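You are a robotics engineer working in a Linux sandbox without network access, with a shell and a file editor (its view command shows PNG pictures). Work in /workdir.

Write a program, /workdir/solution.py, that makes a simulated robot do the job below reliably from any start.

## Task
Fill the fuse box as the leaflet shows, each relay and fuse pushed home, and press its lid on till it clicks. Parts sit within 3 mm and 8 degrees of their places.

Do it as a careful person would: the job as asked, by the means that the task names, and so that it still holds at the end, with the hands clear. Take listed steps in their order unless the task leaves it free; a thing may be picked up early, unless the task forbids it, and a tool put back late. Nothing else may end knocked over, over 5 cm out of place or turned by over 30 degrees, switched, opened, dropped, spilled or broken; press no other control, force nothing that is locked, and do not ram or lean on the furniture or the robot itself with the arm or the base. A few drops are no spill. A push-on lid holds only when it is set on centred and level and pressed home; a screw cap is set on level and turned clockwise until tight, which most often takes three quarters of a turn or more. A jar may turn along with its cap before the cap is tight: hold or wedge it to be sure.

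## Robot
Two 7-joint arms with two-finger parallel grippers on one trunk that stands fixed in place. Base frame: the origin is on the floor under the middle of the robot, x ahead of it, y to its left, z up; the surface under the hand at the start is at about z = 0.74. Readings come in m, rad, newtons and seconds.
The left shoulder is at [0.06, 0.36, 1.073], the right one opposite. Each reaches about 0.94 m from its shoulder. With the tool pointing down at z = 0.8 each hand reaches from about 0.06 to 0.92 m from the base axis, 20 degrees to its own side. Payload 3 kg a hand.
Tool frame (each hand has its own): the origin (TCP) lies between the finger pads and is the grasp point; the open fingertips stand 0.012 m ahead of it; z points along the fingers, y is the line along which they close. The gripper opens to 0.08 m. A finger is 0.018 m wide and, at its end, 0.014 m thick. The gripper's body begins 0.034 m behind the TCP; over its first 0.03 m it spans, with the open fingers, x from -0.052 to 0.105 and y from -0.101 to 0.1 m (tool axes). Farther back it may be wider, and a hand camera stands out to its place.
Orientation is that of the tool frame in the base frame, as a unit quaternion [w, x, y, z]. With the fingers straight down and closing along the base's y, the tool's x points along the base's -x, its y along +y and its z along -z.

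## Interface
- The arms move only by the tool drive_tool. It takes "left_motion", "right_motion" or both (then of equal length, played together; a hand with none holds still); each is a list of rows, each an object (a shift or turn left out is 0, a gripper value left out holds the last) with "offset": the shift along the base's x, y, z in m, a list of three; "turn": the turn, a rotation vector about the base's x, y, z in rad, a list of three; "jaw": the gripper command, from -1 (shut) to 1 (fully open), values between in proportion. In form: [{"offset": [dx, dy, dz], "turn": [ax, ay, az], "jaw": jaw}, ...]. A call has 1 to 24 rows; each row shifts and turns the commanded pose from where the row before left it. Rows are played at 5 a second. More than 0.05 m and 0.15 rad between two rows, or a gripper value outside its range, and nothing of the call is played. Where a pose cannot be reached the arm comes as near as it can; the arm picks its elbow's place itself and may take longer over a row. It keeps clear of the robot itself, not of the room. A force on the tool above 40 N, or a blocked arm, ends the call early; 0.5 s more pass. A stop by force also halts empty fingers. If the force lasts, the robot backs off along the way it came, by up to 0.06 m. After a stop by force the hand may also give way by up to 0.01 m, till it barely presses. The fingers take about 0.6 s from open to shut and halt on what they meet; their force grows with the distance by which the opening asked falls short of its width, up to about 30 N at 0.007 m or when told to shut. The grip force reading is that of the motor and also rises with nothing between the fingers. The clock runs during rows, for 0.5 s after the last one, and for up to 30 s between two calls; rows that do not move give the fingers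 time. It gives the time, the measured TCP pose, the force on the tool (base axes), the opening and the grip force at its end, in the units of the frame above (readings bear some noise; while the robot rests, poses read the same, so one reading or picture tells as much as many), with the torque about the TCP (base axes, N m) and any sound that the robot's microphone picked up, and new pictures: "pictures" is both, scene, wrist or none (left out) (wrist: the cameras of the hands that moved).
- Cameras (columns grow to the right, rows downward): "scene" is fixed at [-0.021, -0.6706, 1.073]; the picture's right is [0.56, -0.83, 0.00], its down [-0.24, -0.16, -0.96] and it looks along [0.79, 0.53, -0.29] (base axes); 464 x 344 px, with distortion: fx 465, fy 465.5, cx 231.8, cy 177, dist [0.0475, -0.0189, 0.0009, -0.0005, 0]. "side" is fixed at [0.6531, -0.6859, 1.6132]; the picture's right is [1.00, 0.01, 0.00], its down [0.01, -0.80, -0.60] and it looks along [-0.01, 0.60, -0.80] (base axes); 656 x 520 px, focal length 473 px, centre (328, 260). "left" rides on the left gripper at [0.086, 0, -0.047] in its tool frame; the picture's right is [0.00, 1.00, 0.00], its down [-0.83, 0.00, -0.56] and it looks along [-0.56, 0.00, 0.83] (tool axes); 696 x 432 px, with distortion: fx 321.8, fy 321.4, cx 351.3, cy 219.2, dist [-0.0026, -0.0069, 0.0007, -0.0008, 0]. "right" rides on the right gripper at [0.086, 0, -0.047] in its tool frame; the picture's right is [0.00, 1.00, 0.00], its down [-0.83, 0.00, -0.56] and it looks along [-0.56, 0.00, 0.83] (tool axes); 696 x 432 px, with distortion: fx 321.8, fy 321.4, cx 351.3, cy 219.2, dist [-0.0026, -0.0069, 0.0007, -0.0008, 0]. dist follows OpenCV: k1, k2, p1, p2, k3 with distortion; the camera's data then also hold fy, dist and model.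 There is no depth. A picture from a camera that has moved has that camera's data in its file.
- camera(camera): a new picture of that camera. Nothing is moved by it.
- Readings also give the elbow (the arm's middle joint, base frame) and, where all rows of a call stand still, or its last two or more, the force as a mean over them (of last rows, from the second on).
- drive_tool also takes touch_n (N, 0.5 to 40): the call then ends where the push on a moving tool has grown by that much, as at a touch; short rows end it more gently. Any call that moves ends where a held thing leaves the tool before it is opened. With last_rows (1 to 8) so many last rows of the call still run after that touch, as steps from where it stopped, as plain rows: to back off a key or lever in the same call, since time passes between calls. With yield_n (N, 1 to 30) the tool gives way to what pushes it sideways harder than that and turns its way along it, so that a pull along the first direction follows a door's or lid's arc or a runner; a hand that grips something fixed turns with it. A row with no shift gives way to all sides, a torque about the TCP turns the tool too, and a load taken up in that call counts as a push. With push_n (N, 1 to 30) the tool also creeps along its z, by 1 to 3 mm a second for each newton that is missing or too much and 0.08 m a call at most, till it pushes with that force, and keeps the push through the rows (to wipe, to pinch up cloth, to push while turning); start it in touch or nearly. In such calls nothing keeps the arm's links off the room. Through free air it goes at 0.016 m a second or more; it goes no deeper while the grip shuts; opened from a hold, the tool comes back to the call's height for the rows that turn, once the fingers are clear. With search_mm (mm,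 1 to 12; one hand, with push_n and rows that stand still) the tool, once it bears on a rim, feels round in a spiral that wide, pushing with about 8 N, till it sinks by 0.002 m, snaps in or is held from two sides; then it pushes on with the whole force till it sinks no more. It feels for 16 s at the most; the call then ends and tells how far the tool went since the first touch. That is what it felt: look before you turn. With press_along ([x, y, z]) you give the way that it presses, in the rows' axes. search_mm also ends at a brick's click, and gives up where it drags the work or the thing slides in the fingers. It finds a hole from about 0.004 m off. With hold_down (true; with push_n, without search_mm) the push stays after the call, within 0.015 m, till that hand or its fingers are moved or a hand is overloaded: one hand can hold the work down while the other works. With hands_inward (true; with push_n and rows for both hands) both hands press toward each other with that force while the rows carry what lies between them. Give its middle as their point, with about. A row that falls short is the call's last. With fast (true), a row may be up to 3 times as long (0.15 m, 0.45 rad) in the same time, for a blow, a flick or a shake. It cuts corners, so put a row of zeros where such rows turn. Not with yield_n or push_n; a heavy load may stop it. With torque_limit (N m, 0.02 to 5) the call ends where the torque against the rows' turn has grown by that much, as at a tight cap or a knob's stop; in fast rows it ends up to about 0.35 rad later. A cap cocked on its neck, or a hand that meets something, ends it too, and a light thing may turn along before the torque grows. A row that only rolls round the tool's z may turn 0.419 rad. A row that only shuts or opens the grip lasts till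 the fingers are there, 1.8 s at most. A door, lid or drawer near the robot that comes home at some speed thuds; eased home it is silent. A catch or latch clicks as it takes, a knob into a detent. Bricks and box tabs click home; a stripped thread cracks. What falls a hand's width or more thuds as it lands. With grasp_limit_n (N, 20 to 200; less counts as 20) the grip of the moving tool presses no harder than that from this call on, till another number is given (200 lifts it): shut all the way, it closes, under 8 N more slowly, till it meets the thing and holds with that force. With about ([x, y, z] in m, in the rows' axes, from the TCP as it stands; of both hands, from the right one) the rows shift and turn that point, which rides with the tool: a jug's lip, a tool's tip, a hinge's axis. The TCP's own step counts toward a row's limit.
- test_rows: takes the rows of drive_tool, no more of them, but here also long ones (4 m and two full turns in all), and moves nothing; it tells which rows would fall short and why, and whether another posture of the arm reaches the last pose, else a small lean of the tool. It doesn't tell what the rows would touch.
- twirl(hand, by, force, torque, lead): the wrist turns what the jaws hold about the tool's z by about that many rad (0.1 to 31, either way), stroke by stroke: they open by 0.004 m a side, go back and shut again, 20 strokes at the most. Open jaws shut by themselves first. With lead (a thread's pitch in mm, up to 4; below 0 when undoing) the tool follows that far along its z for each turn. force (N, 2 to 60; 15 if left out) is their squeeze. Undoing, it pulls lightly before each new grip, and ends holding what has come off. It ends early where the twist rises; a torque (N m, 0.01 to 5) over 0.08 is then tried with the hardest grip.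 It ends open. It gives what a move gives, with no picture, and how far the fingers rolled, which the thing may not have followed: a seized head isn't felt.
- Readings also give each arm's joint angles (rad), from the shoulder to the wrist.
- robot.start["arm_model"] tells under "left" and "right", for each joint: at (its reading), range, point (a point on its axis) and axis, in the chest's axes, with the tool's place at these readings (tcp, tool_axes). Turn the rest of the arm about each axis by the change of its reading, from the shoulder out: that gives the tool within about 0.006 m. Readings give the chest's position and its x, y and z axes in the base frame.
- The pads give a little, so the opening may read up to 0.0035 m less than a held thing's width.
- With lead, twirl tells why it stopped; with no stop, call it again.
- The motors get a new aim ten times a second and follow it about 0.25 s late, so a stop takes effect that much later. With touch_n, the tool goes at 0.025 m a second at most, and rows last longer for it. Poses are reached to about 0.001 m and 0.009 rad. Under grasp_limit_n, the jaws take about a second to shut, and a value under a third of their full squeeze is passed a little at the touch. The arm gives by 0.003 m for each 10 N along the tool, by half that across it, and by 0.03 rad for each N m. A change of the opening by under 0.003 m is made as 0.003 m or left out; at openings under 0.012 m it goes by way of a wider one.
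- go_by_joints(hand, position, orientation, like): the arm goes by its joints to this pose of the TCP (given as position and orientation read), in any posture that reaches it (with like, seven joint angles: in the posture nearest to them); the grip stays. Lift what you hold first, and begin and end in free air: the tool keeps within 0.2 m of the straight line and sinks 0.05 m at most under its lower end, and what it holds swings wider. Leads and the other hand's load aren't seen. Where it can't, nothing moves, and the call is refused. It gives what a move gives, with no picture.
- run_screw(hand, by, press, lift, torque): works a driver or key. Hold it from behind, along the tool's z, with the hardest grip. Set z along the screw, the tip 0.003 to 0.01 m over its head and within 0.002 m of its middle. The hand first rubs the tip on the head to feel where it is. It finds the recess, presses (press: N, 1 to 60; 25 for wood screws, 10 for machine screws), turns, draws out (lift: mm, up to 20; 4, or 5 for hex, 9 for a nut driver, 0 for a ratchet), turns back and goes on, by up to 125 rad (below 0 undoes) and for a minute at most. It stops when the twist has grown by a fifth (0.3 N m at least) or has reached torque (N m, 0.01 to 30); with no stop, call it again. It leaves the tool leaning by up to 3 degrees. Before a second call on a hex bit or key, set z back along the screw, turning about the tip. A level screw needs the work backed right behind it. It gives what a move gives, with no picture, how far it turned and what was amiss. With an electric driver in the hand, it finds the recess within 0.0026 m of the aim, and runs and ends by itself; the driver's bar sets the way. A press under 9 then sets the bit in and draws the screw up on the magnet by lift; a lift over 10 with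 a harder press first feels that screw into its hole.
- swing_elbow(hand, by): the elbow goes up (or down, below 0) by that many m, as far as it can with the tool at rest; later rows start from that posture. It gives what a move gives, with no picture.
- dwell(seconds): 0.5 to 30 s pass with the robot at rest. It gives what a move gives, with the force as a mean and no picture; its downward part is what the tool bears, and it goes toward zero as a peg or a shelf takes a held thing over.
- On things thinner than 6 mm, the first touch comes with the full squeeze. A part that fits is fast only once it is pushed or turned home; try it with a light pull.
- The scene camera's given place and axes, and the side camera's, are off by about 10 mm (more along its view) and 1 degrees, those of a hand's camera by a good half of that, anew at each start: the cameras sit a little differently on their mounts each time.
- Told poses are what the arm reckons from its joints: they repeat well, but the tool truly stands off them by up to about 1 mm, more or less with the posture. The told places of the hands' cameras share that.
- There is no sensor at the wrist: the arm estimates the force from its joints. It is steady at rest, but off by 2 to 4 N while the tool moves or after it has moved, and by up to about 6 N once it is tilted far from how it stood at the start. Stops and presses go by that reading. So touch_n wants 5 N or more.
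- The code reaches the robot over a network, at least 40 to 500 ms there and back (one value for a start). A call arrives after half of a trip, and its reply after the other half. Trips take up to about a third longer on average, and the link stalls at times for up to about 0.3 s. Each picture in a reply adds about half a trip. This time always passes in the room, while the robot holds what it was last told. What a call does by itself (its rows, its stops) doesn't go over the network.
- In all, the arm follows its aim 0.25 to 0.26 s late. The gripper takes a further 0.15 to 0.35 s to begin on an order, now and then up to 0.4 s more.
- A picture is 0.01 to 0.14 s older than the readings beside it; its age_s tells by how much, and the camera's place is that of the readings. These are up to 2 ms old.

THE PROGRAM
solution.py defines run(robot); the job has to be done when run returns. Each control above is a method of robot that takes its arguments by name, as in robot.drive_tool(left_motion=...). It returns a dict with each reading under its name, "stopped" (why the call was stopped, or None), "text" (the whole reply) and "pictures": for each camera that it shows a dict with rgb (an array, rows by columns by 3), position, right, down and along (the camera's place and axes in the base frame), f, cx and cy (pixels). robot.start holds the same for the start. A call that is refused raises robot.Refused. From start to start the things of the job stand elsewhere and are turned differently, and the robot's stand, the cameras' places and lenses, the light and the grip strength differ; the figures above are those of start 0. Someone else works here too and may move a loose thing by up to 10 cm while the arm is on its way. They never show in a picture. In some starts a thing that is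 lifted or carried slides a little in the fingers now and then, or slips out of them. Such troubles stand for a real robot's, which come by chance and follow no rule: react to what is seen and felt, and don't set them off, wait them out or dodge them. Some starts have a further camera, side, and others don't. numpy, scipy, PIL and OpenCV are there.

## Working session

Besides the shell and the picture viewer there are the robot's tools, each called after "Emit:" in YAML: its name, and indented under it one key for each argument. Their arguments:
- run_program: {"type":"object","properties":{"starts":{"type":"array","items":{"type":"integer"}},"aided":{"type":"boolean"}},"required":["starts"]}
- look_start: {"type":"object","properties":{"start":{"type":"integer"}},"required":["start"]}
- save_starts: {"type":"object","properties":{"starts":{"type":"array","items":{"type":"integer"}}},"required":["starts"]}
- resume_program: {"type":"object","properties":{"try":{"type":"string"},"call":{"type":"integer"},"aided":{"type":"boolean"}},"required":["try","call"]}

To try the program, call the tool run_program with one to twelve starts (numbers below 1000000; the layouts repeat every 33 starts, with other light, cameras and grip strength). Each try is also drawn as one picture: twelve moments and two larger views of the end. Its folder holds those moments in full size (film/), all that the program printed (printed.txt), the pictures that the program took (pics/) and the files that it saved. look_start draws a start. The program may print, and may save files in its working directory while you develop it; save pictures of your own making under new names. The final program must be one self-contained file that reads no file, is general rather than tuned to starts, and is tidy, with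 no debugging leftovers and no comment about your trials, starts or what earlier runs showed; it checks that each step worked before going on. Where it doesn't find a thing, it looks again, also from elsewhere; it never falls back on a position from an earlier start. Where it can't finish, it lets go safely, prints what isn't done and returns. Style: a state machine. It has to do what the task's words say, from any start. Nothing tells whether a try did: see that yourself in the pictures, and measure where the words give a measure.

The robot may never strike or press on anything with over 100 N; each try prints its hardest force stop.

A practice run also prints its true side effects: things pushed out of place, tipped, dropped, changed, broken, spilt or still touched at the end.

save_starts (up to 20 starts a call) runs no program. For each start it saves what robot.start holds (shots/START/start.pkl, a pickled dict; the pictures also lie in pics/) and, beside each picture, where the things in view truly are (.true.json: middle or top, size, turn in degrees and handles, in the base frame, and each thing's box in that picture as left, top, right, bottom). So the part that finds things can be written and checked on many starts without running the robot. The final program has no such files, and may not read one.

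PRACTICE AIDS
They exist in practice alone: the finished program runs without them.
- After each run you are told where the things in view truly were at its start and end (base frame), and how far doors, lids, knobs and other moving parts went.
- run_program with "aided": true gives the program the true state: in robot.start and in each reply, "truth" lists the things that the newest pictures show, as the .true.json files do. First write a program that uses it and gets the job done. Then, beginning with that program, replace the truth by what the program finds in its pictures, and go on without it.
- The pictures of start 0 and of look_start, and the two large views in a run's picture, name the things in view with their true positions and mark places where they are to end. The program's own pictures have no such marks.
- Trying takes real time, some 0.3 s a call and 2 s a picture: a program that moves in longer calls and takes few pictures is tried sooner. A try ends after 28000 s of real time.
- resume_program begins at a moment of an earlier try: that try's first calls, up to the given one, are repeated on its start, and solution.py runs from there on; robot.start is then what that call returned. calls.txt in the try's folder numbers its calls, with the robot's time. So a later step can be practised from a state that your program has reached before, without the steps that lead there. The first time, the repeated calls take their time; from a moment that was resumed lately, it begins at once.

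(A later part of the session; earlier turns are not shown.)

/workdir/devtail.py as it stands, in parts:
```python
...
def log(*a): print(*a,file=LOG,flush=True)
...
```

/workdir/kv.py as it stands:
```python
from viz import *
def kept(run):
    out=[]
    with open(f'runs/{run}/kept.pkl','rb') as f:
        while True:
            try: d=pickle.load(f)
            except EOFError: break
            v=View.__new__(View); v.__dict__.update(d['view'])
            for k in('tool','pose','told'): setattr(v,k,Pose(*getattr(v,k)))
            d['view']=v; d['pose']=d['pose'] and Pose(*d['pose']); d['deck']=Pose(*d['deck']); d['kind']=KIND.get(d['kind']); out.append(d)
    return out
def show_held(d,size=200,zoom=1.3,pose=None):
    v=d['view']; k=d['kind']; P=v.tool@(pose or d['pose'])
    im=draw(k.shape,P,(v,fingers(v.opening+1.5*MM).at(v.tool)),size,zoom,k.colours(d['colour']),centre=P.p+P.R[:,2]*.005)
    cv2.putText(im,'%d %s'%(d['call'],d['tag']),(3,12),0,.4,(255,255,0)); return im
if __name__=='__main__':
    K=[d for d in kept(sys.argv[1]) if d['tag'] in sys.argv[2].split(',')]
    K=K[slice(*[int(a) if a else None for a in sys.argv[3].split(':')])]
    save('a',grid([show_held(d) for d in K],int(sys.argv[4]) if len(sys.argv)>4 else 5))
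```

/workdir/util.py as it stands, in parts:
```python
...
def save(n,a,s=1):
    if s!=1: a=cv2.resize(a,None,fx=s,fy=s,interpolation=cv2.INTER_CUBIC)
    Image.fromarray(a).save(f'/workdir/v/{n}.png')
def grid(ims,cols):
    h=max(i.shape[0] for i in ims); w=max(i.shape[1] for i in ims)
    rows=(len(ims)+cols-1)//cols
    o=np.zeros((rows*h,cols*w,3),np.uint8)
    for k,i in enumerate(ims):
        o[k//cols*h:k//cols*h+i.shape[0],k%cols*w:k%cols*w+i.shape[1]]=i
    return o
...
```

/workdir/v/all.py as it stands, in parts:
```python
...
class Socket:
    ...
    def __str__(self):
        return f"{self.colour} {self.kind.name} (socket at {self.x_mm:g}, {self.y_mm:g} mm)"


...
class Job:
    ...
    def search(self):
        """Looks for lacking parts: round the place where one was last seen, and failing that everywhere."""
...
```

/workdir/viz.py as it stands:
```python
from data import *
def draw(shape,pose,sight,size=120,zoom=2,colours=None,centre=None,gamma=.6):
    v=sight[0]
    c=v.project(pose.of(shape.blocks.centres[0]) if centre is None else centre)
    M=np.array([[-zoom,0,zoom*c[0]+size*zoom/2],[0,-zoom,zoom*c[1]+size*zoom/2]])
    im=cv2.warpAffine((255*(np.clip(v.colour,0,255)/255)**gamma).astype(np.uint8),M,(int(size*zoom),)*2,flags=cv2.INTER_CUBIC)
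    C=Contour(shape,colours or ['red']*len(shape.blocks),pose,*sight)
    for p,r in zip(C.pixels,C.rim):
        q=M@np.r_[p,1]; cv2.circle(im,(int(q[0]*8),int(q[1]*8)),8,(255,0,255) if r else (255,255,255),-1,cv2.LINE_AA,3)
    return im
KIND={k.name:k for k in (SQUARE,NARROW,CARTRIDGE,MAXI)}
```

View /workdir/runs/023_start110/film.png

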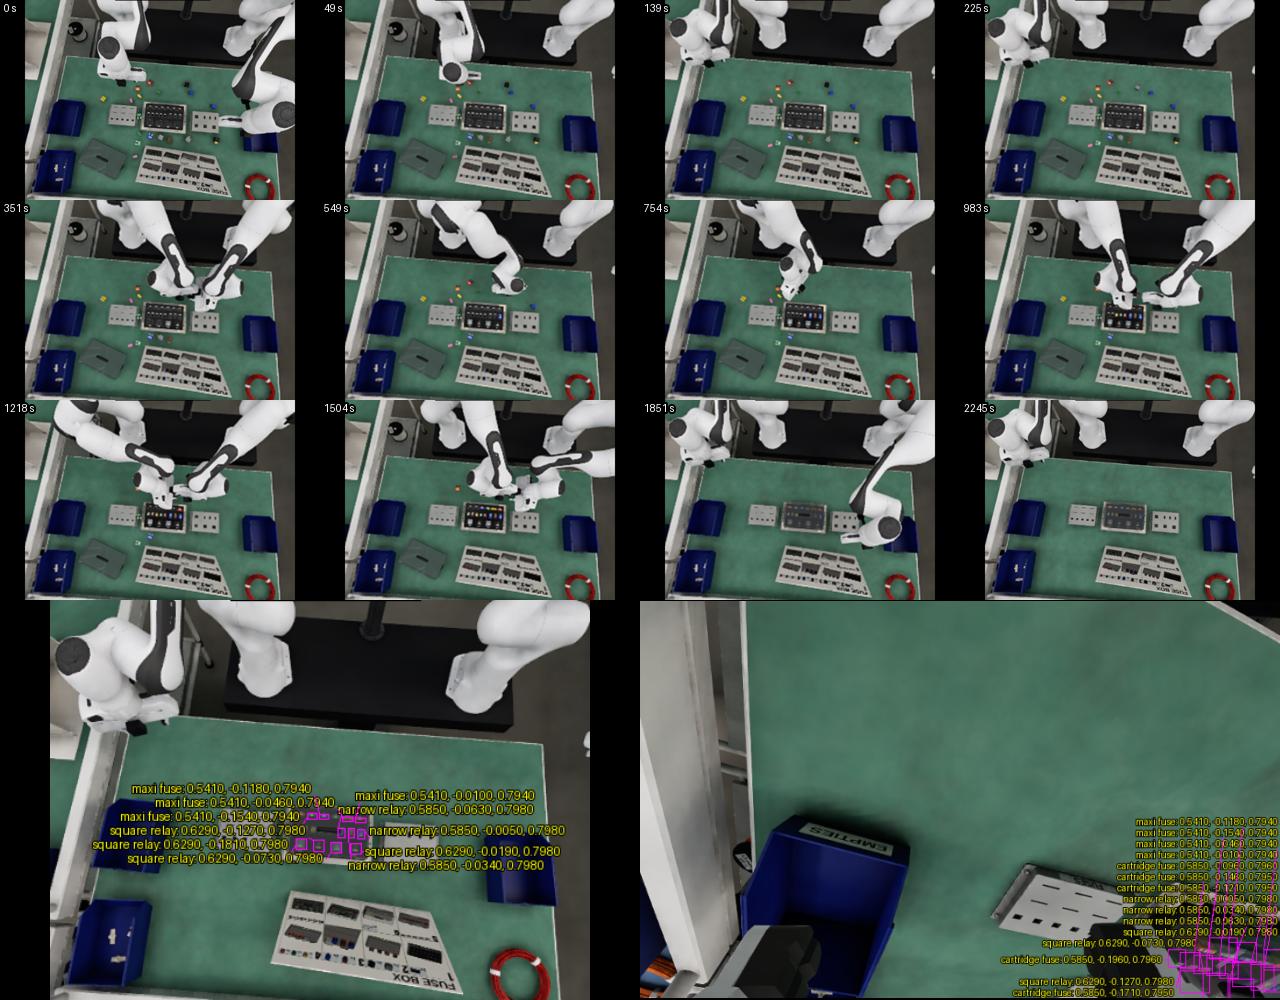

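```bash
cd /workdir && f() { sed 's/stopped in row \([0-9]*\) ([a-z]* hand): /STOP\1 /; s/ q \[[^]]*\]//; s/(socket at//' | cut -c1-135; }; n=$(grep -n "PRESS False -7.4" runs/023_start111/log.txt | cut -d: -f1); sed -n "$((n-50)),$((n+50))p" runs/023_start111/log.txt | f
```

```text
held 0.63 [5.1 0.147 1.232] [0.000 -0.461 -0.000] 0.0221
      #512 r 7 t978 [460.9 -49.0 850.2] F [1.000 1.000 -2.2] w22.1  
      #513 l 15 t981 [459.4 -23.0 939.5] F [1.400 -1.6 0.400] w31.5  
offer score 0.40
offered [0.401 3.5 0.112] [0.176 0.146 -0.069]
      #515 l 6 t983 [461.5 -12.6 871.6] F [2.0 -0.600 0.800] w31.5  
      #516 l 6 t985 [460.3 -25.8 859.7] F [1.7 -0.300 0.300] w31.5  
take [-0.807 -0.767 0.136] False
      #517 l 1 t986 [460.4 -25.8 859.8] F [0.800 -1.200 1.400] w22.3  
      #518 r 1 t987 [460.7 -49.0 850.0] F [0.200 0.600 -0.100] w34.1  
      #519 l 1 t988 [460.5 5.5 891.2] F [2.3 -1.300 0.200] w22.3  
      #520 r 3 t990 [460.3 -169.4 900.1] F [1.000 2.5 -2.8] w34.1  
== INSERT 989.5 blue narrow relay  0, 37 mm)
      #521 r 12 t993 [370.9 -599.3 979.6] F [0.300 1.200 1.200] w34.1  
      #522 l 7 t995 [414.1 29.9 849.7] F [2.2 -0.700 1.000] w22.3  
held 0.38 [-0.002 -0.298 -3.5] [0.000 -0.143 -0.000] 0.0223
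      #524 l 6 t997 [584.4 -64.4 875.3] F [0.900 -0.900 0.400] w22.3  
      #525 l 4 t998 [584.3 -63.9 835.8] F [2.0 -1.300 0.500] w22.3  
      #526 l 5 t1012 [585.7 -59.5 821.2] F [0.0 -2.2 3.5] w22.3 STOP5 it sank and bears again, or is held from two sides; the commanded
      #527 l 2 t1014 [585.7 -59.6 821.0] F [-1.6 -1.400 9.0] w22.3  
      #528 l 2 t1015 [585.7 -59.6 821.0] F [-2.9 -0.200 12.8] w22.3  
      #529 l 2 t1016 [585.7 -59.6 821.0] F [-4.6 0.900 17.0] w22.3  
      #530 l 2 t1017 [585.8 -59.6 820.9] F [-6.9 2.5 22.6] w22.3  
      #531 l 2 t1018 [585.8 -59.6 820.9] F [-8.4 3.8 26.7] w22.3  
      #532 l 2 t1019 [585.9 -59.6 820.8] F [-9.9 4.8 30.7] w22.3  
      #533 l 2 t1020 [586.1 -59.6 820.6] F [-12.2 6.5 36.2] w22.3  
      #534 l 1 t1021 [586.0 -59.6 820.7] F [0.400 -3.3 3.3] w22.3  
IN blue narrow relay  0, 37 mm) left False [-0.126 -0.236 15.6] [1.6 4.1 0.484] [0.400 -3.3 3.3] 22.5
      #535 l 1 t1022 [586.7 -59.6 820.4] F [0.800 -1.5 0.500] w27.3  
      #536 l 2 t1023 [585.9 -59.9 880.7] F [0.900 -1.200 0.400] w27.3  
== PRESS_PART 1023.0 blue narrow relay  0, 37 mm)
      #537 l 1 t1024 [584.7 -62.6 873.2] F [0.700 -1.400 0.900] w0.0  
      #538 l 2 t1026 [584.5 -63.5 854.5] F [1.200 -0.500 1.300] w0.0  
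      #539 l 1 t1026 [584.9 -61.9 854.8] F [0.700 -0.800 1.5] w0.0  
      #540 l 1 t1027 [583.9 -63.2 853.6] F [1.200 -1.000 0.700] w0.0  
      #541 l 1 t1028 [584.9 -62.7 854.8] F [0.600 -0.500 0.700] w0.0  
      #542 l 11 t1031 [584.2 -64.4 834.6] F [0.900 -4.1 1.7] w0.0 STOP10 the force on the tool changed by as much as was asked; the com
descend [-0.229 -1.5 7.2] STOP10 the force on the tool changed by as much as was asked; the commanded pose now lies on the row's line, 
      #543 l 2 t1032 [584.9 -65.0 833.7] F [0.300 -4.3 4.2] w0.0  
      #544 l 2 t1033 [584.8 -65.4 832.4] F [0.900 -5.7 6.0] w0.0  
      #545 l 2 t1034 [584.8 -66.0 830.9] F [1.000 -6.0 6.6] w0.0  
      #546 l 2 t1035 [585.0 -66.3 828.8] F [0.400 -7.0 8.4] w0.0  
      #547 l 2 t1036 [584.9 -66.8 827.2] F [0.100 -7.2 8.3] w0.0  
      #548 l 2 t1037 [585.4 -67.5 825.7] F [0.800 -9.0 9.5] w0.0  
      #549 l 2 t1038 [585.2 -68.1 824.3] F [0.600 -9.4 10.2] w0.0  
      #550 l 2 t1039 [585.1 -68.6 822.9] F [0.200 -11.4 12.3] w0.0  
      #551 l 2 t1040 [585.4 -69.5 821.2] F [0.200 -12.1 13.3] w0.0  
      #552 l 2 t1041 [585.0 -69.5 819.6] F [1.200 -13.1 15.3] w0.0  
      #553 l 1 t1042 [585.1 -69.6 820.0] F [0.0 -4.9 1.9] w0.0  
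      #554 l 2 t1043 [585.3 -67.8 879.3] F [1.6 -0.800 -0.200] w0.0  
PRESS False -7.4
== SEARCH 1043.1 blue narrow relay  0, 37 mm)
      #555 l 16 t1047 [370.5 600.3 980.7] F [0.400 -1.100 0.600] w0.0  
unwind left [-0.449, -0.346, -0.218, 2.69, -0.099, 0.791, -0.934] [-0.460 0.110 0.164] None
      #556 r 13 t1052 [587.1 -62.1 955.4] F [0.400 1.7 -1.000] w79.6  
WOUND 557
      #558 r 13 t1056 [371.0 -599.5 980.2] F [0.900 1.300 0.800] w79.6  
      #559 r 13 t1060 [581.6 -77.0 955.1] F [0.200 2.3 -0.800] w79.6  
WOUND 560
      #561 r 13 t1064 [372.3 -598.7 980.5] F [0.800 1.300 -0.600] w79.6  
      #562 r 14 t1068 [562.4 -38.9 953.1] F [-1.6 1.8 -1.8] w79.6  
FOUND 563 False [('blue', 'nar', 0.74, [585, -52, 811], [-0.1, -0.6, 0.8])]
== CHOOSE 1068.4 blue narrow relay  0, 37 mm)
== APPROACH 1068.4 blue narrow relay  0, 37 mm)
      #564 r 14 t1087 [372.0 -597.8 980.2] F [-1.100 0.0 0.100] w79.6  
      #565 l 16 t1091 [587.4 -44.9 889.3] F [1.100 -1.200 1.5] w35.0  
seen 0.74 [-0.025 0.011 -0.006] [0.032 0.176 -0.040] [0.585 -0.052 0.811]
== PICK 1091.2 blue narrow relay  0, 37 mm)
grasp left False 6.4 0.023 0.035 [-49.2 6.4 0.0]
      #567 l 1 t1093 [587.3 -45.3 874.0] F [1.200 -1.7 1.7] w35.0  
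      #568 l 2 t1094 [588.0 -44.6 856.0] F [1.5 0.200 0.900] w35.0  
      #569 l 1 t1095 [587.1 -43.6 855.9] F [2.1 0.0 0.900] w35.0  
      #570 l 9 t1098 [586.9 -43.8 829.2] F [1.100 -0.400 0.800] w35.0  
descend [-0.525 0.109 0.223] None
      #571 l 1 t1099 [587.2 -43.7 829.5] F [2.3 -0.700 1.000] w22.1  
      #572 l 1 t1100 [587.1 -43.9 831.1] F [1.6 -0.200 0.500] w22.1  
      #573 l 1 t1101 [587.1 -44.1 834.6] F [1.8 -0.400 0.900] w22.1  
      #574 l 1 t1102 [587.2 -44.1 837.8] F [1.5 -0.700 1.5] w22.1  
      #575 l 1 t1102 [587.2 -44.1 841.0] F [2.3 -0.600 1.300] w22.1  
      #576 l 1 t1103 [587.1 -44.2 843.9] F [1.6 -1.300 1.200] w22.1  
      #577 l 4 t1105 [587.0 -44.0 903.8] F [1.300 0.200 0.900] w22.2  
== PUT_DOWN 1104.9 blue narrow relay  0, 37 mm)
      #578 l 15 t1109 [389.2 -30.2 818.8] F [0.900 0.400 2.1] w22.1  
      #579 l 1 t1110 [389.2 -30.8 773.8] F [0.200 0.600 1.9] w22.1  
      #580 l 6 t1111 [389.2 -31.0 757.9] F [0.700 0.400 1.6] w22.1  
put [0.389 -0.030 0.758] [-0.095 -1.013 -0.484] None
      #581 l 1 t1113 [389.2 -31.0 758.0] F [0.600 0.400 1.8] w32.1  
      #582 l 2 t1114 [388.7 -30.6 817.9] F [0.800 -0.300 1.7] w32.1  
== SEARCH 1113.7 blue narrow relay  0, 37 mm)
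      #583 l 15 t1117 [369.3 599.5 980.5] F [1.5 -1.7 0.900] w32.1  
unwind left [-0.447, -0.347, -0.22, 2.69, -0.098, 0.792, -0.932] [-0.059 0.287 -0.129] None
      #584 r 14 t1123 [396.8 -10.6 954.6] F [1.6 -0.100 0.300] w79.6  
WOUND 585
      #586 r 14 t1127 [372.5 -598.6 979.8] F [0.600 1.6 -1.300] w79.6  
      #587 r 13 t1130 [389.3 -25.5 955.0] F [1.200 1.7 1.400] w79.6  
WOUND 588
      #589 r 13 t1134 [372.0 -598.1 980.4] F [1.5 0.600 -0.400] w79.6  
      #590 r 14 t1137 [371.2 13.3 952.4] F [0.200 -0.200 0.500] w79.6  
FOUND 591 False [('blue', 'nar', 0.86, [393, -13, 748], [0.0, 1.0, 0.0])]
== CHOOSE 1137.4 blue narrow relay  0, 37 mm)
== APPROACH 1137.4 blue narrow relay  0, 37 mm)
```

```bash
cd /workdir && f() { sed 's/stopped in row \([0-9]*\) ([a-z]* hand): /STOP\1 /; s/ q \[[^]]*\]//; s/(socket at//' | cut -c1-135; }; n=$(grep -n "PRESS False -7.4" runs/023_start111/log.txt | cut -d: -f1); sed -n "$((n-72)),$((n-50))p" runs/023_start111/log.txt | grep -v '^      #' | f; echo ...; sed -n "$((n+50)),\$p" runs/023_start111/log.txt | grep -v '^      #\|^== \(CH\|AP\|SEA\|PICK\)\|unwind\|WOUND\|descend\|^put\|^take' | f | head -90
```

```text
FOUND 498 False [('blue', 'nar', 0.9, [390, 110, 748], [0.0, 1.0, 0.0])]
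== CHOOSE 953.6 blue narrow relay  0, 37 mm)
== APPROACH 953.6 blue narrow relay  0, 37 mm)
unwind left [-0.443, -0.347, -0.223, 2.691, -0.106, 0.791, -0.929] [-0.174 0.166 -0.507] None
seen 0.82 [-0.776 -0.784 0.0] [0.0 0.0 -0.885] [0.389 0.110 0.748]
== PICK 963.6 blue narrow relay  0, 37 mm)
grasp right True 0.0 0.023 0.035 [0.0 -0.0 0.0]
descend [0.236 1.127 -0.506] None
== HAND_OVER 974.0 blue narrow relay  0, 37 mm)
held 0.63 [5.1 0.147 1.232] [0.000 -0.461 -0.000] 0.0221
...
seen 0.82 [0.173 0.699 0.0] [0.0 0.0 1.146] [0.393 -0.012 0.748]
grasp left True 0.0 0.023 0.035 [0.0 0.0 -0.0]
== HAND_OVER 1155.6 blue narrow relay  0, 37 mm)
held 0.68 [0.070 0.006 -0.714] [0.000 1.259 -0.000] 0.0223
offer score 0.73
offered [-0.353 1.249 0.454] [0.594 -0.393 -0.073]
== INSERT 1174.9 blue narrow relay  0, 37 mm)
held 0.75 [0.270 -0.203 -1.035] [-0.000 -0.036 -0.000] 0.0223
IN blue narrow relay  0, 37 mm) right True [-0.301 -0.091 15.9] [0.099 -0.191 0.815] [0.300 1.100 2.3] 3.9
seen 0.94 [0.530 0.476 0.0] [0.0 0.0 -2.6] [0.481 -0.501 0.746]
grasp right True 0.0 0.014 0.026000000000000002 [0.0 0.0 0.0]
== HAND_OVER 1211.5 pink cartridge fuse  0, 4 mm)
held 0.81 [-1.227 -0.012 1.089] [-0.000 -0.218 -0.000] 0.0131
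offer score 0.84
offered [1.154 0.218 0.082] [0.108 0.122 0.080]
== INSERT 1230.8 pink cartridge fuse  0, 4 mm)
held 0.81 [0.235 -0.019 0.441] [-0.000 0.130 -0.000] 0.0111
IN pink cartridge fuse  0, 4 mm) left True [0.098 0.025 11.5] [-0.402 -0.275 0.790] [0.600 -1.300 3.1] 8.3
seen 0.82 [0.408 0.147 0.0] [0.0 0.0 -1.465] [0.450 -0.413 0.746]
grasp right True 0.0 0.014 0.026000000000000002 [0.0 0.0 0.0]
== HAND_OVER 1272.9 green cartridge fuse  0, -21 mm)
held 0.85 [-1.037 0.099 0.825] [0.000 -0.035 -0.000] 0.0131
offer score 0.88
offered [1.407 -0.093 0.196] [0.158 -0.116 -0.040]
== INSERT 1294.0 green cartridge fuse  0, -21 mm)
held 0.68 [0.232 0.014 0.454] [-0.000 0.045 -0.000] 0.0111
IN green cartridge fuse  0, -21 mm) left False [0.434 0.072 12.0] [2.3 -1.9 4.4] [1.300 -1.100 0.700] 10.7
== PRESS_PART 1322.2 green cartridge fuse  0, -21 mm)
PRESS False -4.6
FOUND 715 False [('green', 'car', 0.86, [482, -181, 749], [-0.1, 1.0, -0.1])]
seen 0.85 [-2.7 -2.2 0.943] [0.464 -6.1 -2.0] [0.479 -0.183 0.750]
seen 0.83 [4.7 1.7 0.643] [-4.0 6.2 1.9] [0.484 -0.182 0.751]
== DRAG 1377.7 green cartridge fuse  0, -21 mm)
DRAG car True [-56.0 32.0] [-55.0 32.0] 20
FOUND 738 False [('green', 'car', 0.79, [421, -148, 747], [0.0, 1.0, 0.0])]
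seen 0.80 [-0.221 0.174 0.0] [0.0 0.0 1.170] [0.421 -0.148 0.747]
grasp right False 2.5 0.012 0.024 [-27.5 -11.9 0.0]
== PUT_DOWN 1436.0 green cartridge fuse  0, -21 mm)
FOUND 758 False [('green', 'car', 0.77, [391, -152, 747], [0.0, 1.0, 0.0])]
seen 0.78 [-0.587 -0.167 0.0] [0.0 0.0 -3.7] [0.390 -0.152 0.747]
seen 0.78 [-0.062 0.035 0.0] [0.0 0.0 0.074] [0.390 -0.152 0.747]
grasp left True 0.0 0.012 0.024 [0.0 0.0 0.0]
== HAND_OVER 1475.2 green cartridge fuse  0, -21 mm)
held 0.69 [-0.013 -0.008 -0.792] [-0.000 0.743 0.000] 0.0113
offer score 0.75
offered [0.256 0.993 0.292] [0.318 0.758 -0.162]
== INSERT 1494.3 green cartridge fuse  0, -21 mm)
held 0.68 [-0.071 0.156 -0.212] [-0.000 0.060 -0.000] 0.0112
INT INSERT 790 the force on the t
== RECOVER 1510.8 green cartridge fuse  0, -21 mm)
== PUT_DOWN 1516.0 green cartridge fuse  0, -21 mm)
FOUND 807 False [('green', 'car', 0.75, [390, -122, 747], [0.0, 1.0, 0.0])]
seen 0.78 [0.082 -0.011 0.0] [0.0 0.0 -2.4] [0.390 -0.122 0.747]
grasp right True 0.0 0.012 0.024 [0.0 -0.0 0.0]
== HAND_OVER 1551.3 green cartridge fuse  0, -21 mm)
held 0.79 [-1.7 0.299 0.117] [-0.000 -0.058 0.000] 0.0111
offer score 0.75
offered [-0.178 0.981 0.118] [0.067 -0.033 0.017]
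== INSERT 1569.9 green cartridge fuse  0, -21 mm)
held 0.67 [0.176 0.132 0.281] [-0.000 0.143 -0.000] 0.0111
IN green cartridge fuse  0, -21 mm) left True [-0.137 -0.556 12.2] [-0.437 -0.856 -0.001] [2.5 -2.5 0.600] 8.1
seen 0.85 [-0.531 0.634 2.4] [6.8 0.769 -2.8] [0.612 -0.451 0.751]
grasp right False 6.2 0.027 0.039 [8.3 2.6 -0.0]
== PUT_DOWN 1610.8 yellow cartridge fuse  0, -46 mm)
FOUND 857 False [('yellow', 'car', 0.91, [392, -116, 746], [1.0, 0.0, 0.0])]
seen 0.93 [-0.102 0.019 0.0] [0.0 0.0 0.876] [0.392 -0.116 0.746]
grasp right True 0.0 0.014 0.026000000000000002 [0.0 -0.0 0.0]
== HAND_OVER 1644.7 yellow cartridge fuse  0, -46 mm)
held 0.69 [-3.0 -0.211 0.448] [-0.000 -0.338 -0.000] 0.0131
offer score 0.95
offered [0.682 0.737 -0.329] [-0.096 0.078 0.027]
== INSERT 1661.6 yellow cartridge fuse  0, -46 mm)
held 0.72 [-0.180 -0.145 1.5] [0.000 0.022 0.000] 0.0111
INT INSERT 884 short
== RECOVER 1673.4 yellow cartridge fuse  0, -46 mm)
== PUT_DOWN 1678.5 yellow cartridge fuse  0, -46 mm)
FOUND 902 False [('yellow', 'car', 0.85, [389, -120, 747], [0.0, 1.0, 0.0])]
seen 0.88 [0.085 0.256 0.0] [0.0 0.0 -0.149] [0.389 -0.120 0.747]
grasp left True 0.0 0.012 0.024 [0.0 0.0 -0.0]
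== HAND_OVER 1721.9 yellow cartridge fuse  0, -46 mm)
held 0.64 [-0.272 0.402 0.069] [0.000 0.709 -0.000] 0.0111
offer score 0.95
offered [-0.007 1.194 0.401] [0.254 0.400 -0.029]
== INSERT 1740.8 yellow cartridge fuse  0, -46 mm)
held 0.71 [-0.256 -0.158 1.479] [-0.000 0.030 -0.000] 0.0111
INT INSERT 932 the force on the t
== RECOVER 1756.3 yellow cartridge fuse  0, -46 mm)
== PUT_DOWN 1761.6 yellow cartridge fuse  0, -46 mm)
FOUND 949 False [('yellow', 'car', 0.89, [394, -153, 747], [0.0, 1.0, 0.0])]
seen 0.90 [0.009 0.194 0.0] [0.0 0.0 -2.1] [0.394 -0.153 0.747]
```

```bash
cd /workdir && export OMP_NUM_THREADS=1 && python - <<'P'
from kv import *
K=[d for d in kept('023_start111') if d['tag'] in('held','offer') and 505<d['call']<800]
print([(d['call'],d['tag']) for d in K])
save('a',grid([show_held(d,170,1.6) for d in K[:15]],5))
P
```

```text
[(511, 'held'), (514, 'offer'), (523, 'held'), (604, 'held'), (607, 'offer'), (619, 'held'), (636, 'held'), (639, 'offer'), (648, 'held'), (665, 'held'), (668, 'offer'), (679, 'held'), (771, 'held'), (774, 'offer'), (785, 'held')]
```

View /workdir/v/a.png

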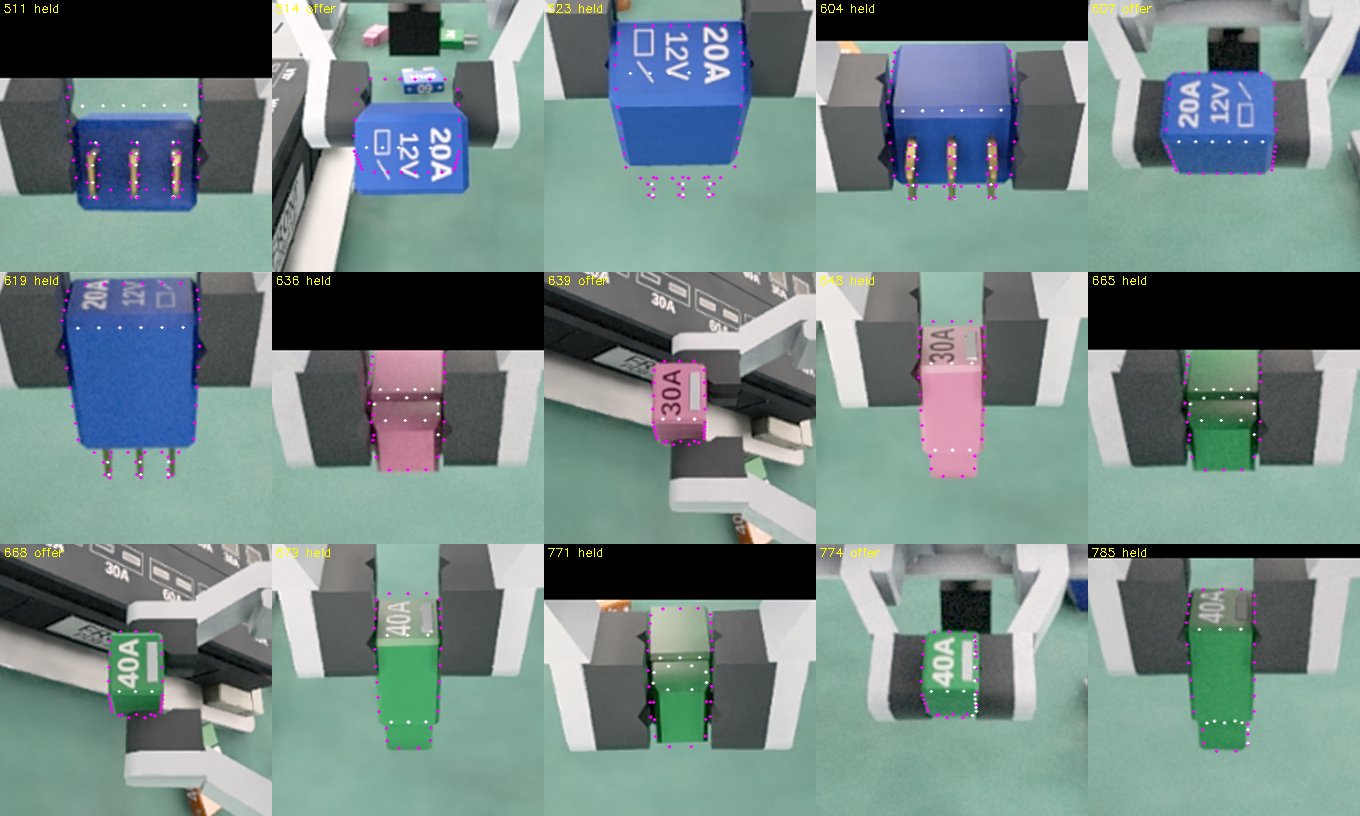

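```bash
cd /workdir && echo "non-snapped insertions:"; for f in runs/01[3-9]*/log.txt runs/02*/log.txt; do grep -v '^      #' $f | grep -A5 "^IN .* False" | grep "^IN\|^PRESS\|^MISS" | sed 's/(socket[^)]*)//' | tr '\n' ' ' | sed "s|^IN|$(basename $(dirname $f)) IN|; s/ IN /\n   IN /2g" | cut -c1-170; grep -q "^IN .* False" $f && echo; done | grep -v '^$' | head -50
python - <<'P'
import glob,re,numpy as np
print('lid touch heights / outcome')
for f in sorted(glob.glob('runs/01[6-9]*/log.txt')+glob.glob('runs/02*/log.txt')):
    L=open(f).read().split('\n')
    for i,l in enumerate(L):
        if l.startswith('LID '):
            j=i
            while not L[j].startswith('== SET_LID'): j-=1
            P=[(m:=re.search(r'#\d+ . (\d+) t\d+ \[([^\]]*)\]',x)) and (int(m[1]),np.array(m[2].split(),float)) for x in L[j:i]]
            P=[p for p in P if p]; off=np.array(re.search(r'\[(.*)\]',l)[1].split(),float); home=P[-1][1]-off
            t=[p for n,p in P if n==7][-1:] 
            near=[x for x in L[:j] if x.startswith('lid near')][-1:]
            near=near and re.search(r'\[(.*)\]',near[0])[1]
            print(f[5:16],l[4],t and round(t[0][2]-home[2],1),near,end=' | ')
P
```

```text
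non-snapped insertions:
014_start0 IN blue maxi fuse  left False [-0.004 0.200 17.0] [-2.1 0.600 12.1] [0.500 0.600 2.9] 9.3 MISS 684 blue max 12.1 INT INSERT 691 the force on the tool passed i 
014_start2 IN brown narrow relay  right False [0.306 0.139 16.7] [0.206 1.239 2.3] [-1.100 1.000 2.2] 3.6 
014_start5 IN black square relay  left False [0.307 -0.724 16.1] [-0.593 -2.4 0.796] [1.200 -1.8 -2.9] 4.6 
015_start28 IN brown narrow relay  right False [0.672 0.390 16.7] [-0.028 -5.0 9.3] [-0.200 0.500 3.5] 6.0 MISS 276 brown nar 9.3
   IN brown narrow relay  right False [0.459 -0.519 16.2] [0.659 -4.5 8.7] [1.9 2.8 -0.100] 6.0 
015_start5 IN brown narrow relay  right False [-0.143 -0.521 16.7] [1.157 3.8 3.6] [1.300 0.300 1.100] 7.2 PRESS True 1.3 
015_start6 IN yellow cartridge fuse  left False [0.104 -0.344 11.8] [1.004 -1.6 9.1] [0.200 -0.200 0.300] 8.4 MISS 593 yellow car 9.1
   IN yellow cartridge fuse  left False [0.169 0.132 11.7] [-1.6 2.1 9.3] [-1.000 -0.600 0.900] 6.2 MISS 605 yellow car 9.3
   IN yellow cartridge fuse  right False [0.023 0.344 12.4] [-3.8 1.444 0.606] [-3.3 -3.5 8.0] 17.6 PRESS False 7.0 
017_start20 IN red maxi fuse  left False [0.198 0.074 16.0] [0.698 0.174 11.8] [0.700 -0.600 0.100] 10.7 MISS 771 red max 11.8
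   IN red maxi fuse  left True [0.063 0.240 17.4] [0.063 -0.260 0.335] [1.9 -1.100 0.700] 4.3 
017_start23 IN brown narrow relay  right False [0.098 -0.183 16.0] [1.8 2.3 1.075] [-2.7 -1.200 3.5] 13.0 PRESS True 1.8 
019_start13 IN green cartridge fuse  left False [0.721 -0.330 14.1] [2.4 4.3 4.7] [1.5 -0.400 5.7] 25.9 PRESS False 8.4 
023_start108 IN brown narrow relay  right False [-0.102 -0.238 16.8] [1.7 2.4 3.7] [-0.300 -0.400 2.6] 16.2 PRESS True 1.6 
023_start111 IN blue narrow relay  left False [-0.126 -0.236 15.6] [1.6 4.1 0.484] [0.400 -3.3 3.3] 22.5 PRESS False -7.4
   IN green cartridge fuse  left False [0.434 0.072 12.0] [2.3 -1.9 4.4] [1.300 -1.100 0.700] 10.7 PRESS False -4.6 
lid touch heights / outcome
016_start13 T 0.2 2.0 -0.346 -0.104 | 016_start14 T 0.8 1.391 -0.031 -0.592 | 016_start15 T 0.4 1.215 0.879 -0.037 | 016_start16 T -0.5 1.354 -0.196 -0.090 | 016_start17 T 5.8 1.129 0.639 -0.077 | 016_start18 T 3.8 0.155 0.265 0.120 | 016_start4/ T 0.8 -0.062 0.870 -0.109 | 016_start6/ T 0.1 0.268 0.933 -0.129 | 016_start7/ T 0.7 0.801 0.890 0.023 | 016_start8/ T -0.8 2.3 -1.5 0.059 | 017_start0/ T 0.9 3.0 0.025 -0.035 | 017_start10 T 0.0 4.2 1.133 0.074 | 017_start19 T -0.2 1.8 -0.738 -0.089 | 017_start20 T -0.0 0.540 1.073 -0.148 | 017_start21 T 4.7 1.143 0.381 -0.003 | 017_start22 T 0.5 0.473 2.8 -0.087 | 017_start23 T -0.1 1.234 -0.418 -0.039 | 017_start24 T -0.1 0.923 2.4 -0.085 | 017_start26 T 0.1 2.9 -0.317 0.108 | 017_start27 T 0.3 0.556 1.010 -0.133 | 017_start29 T 2.9 -0.639 0.854 -0.195 | 018_start1/ T 0.2 2.4 -1.7 0.075 | 018_start25 T 0.2 0.040 1.371 -0.115 | 018_start3/ T 0.1 1.7 -0.460 -0.087 | 018_start30 T 0.1 0.709 1.7 -0.102 | 018_start31 T -0.2 -0.993 0.665 -0.138 | 018_start32 T -0.6 0.383 -1.328 -0.007 | 019_start13 T -0.3 2.4 -0.178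 -0.099 | 019_start19 T -0.3 1.9 -1.130 -0.067 | 019_start3/ T -0.1 2.0 -2.0 -0.080 | 019_start30 T -0.2 1.258 0.778 -0.064 | 020_start22 T 0.2 2.5 1.6 -0.205 | 020_start27 T 1.2 0.590 1.123 -0.153 | 020_start6/ T 6.1 0.276 0.727 -0.126 | 021_start40 T 0.3 0.232 1.485 -0.018 | 021_start47 T 0.7 1.7 0.006 -0.289 | 021_start53 T 0.6 -0.387 -1.092 -0.165 | 021_start61 T 0.1 1.7 -0.426 -0.145 | 022_start33 T 1.3 2.7 1.218 0.147 | 022_start38 T 0.9 1.7 -0.202 0.020 | 022_start44 T 1.3 2.3 -0.090 -0.232 | 022_start50 T 1.9 1.6 -0.089 -0.176 | 022_start56 T 4.1 2.0 0.029 -0.074 | 022_start62 T -0.1 -0.766 1.296 -0.218 | 023_start10 T -0.1 1.356 -2.4 -0.071 | 023_start10 T 1.1 2.2 1.8 -0.020 | 023_start10 T 0.4 1.9 -0.246 -0.013 | 023_start10 T -0.1 0.121 -0.444 -0.155 | 023_start10 T -0.3 2.2 -0.817 0.001 | 023_start10 T 1.1 0.729 1.113 -0.149 | 023_start10 T 0.0 0.587 1.8 -0.148 | 023_start10 T 0.0 2.7 -2.2 -0.019 | 023_start10 T 1.4 0.882 1.376 0.117 | 023_start10 T -0.2 2.4 0.389 -0.035 | 023_start11 F 7.0 1.8 -0.337 -0.255 | 
```

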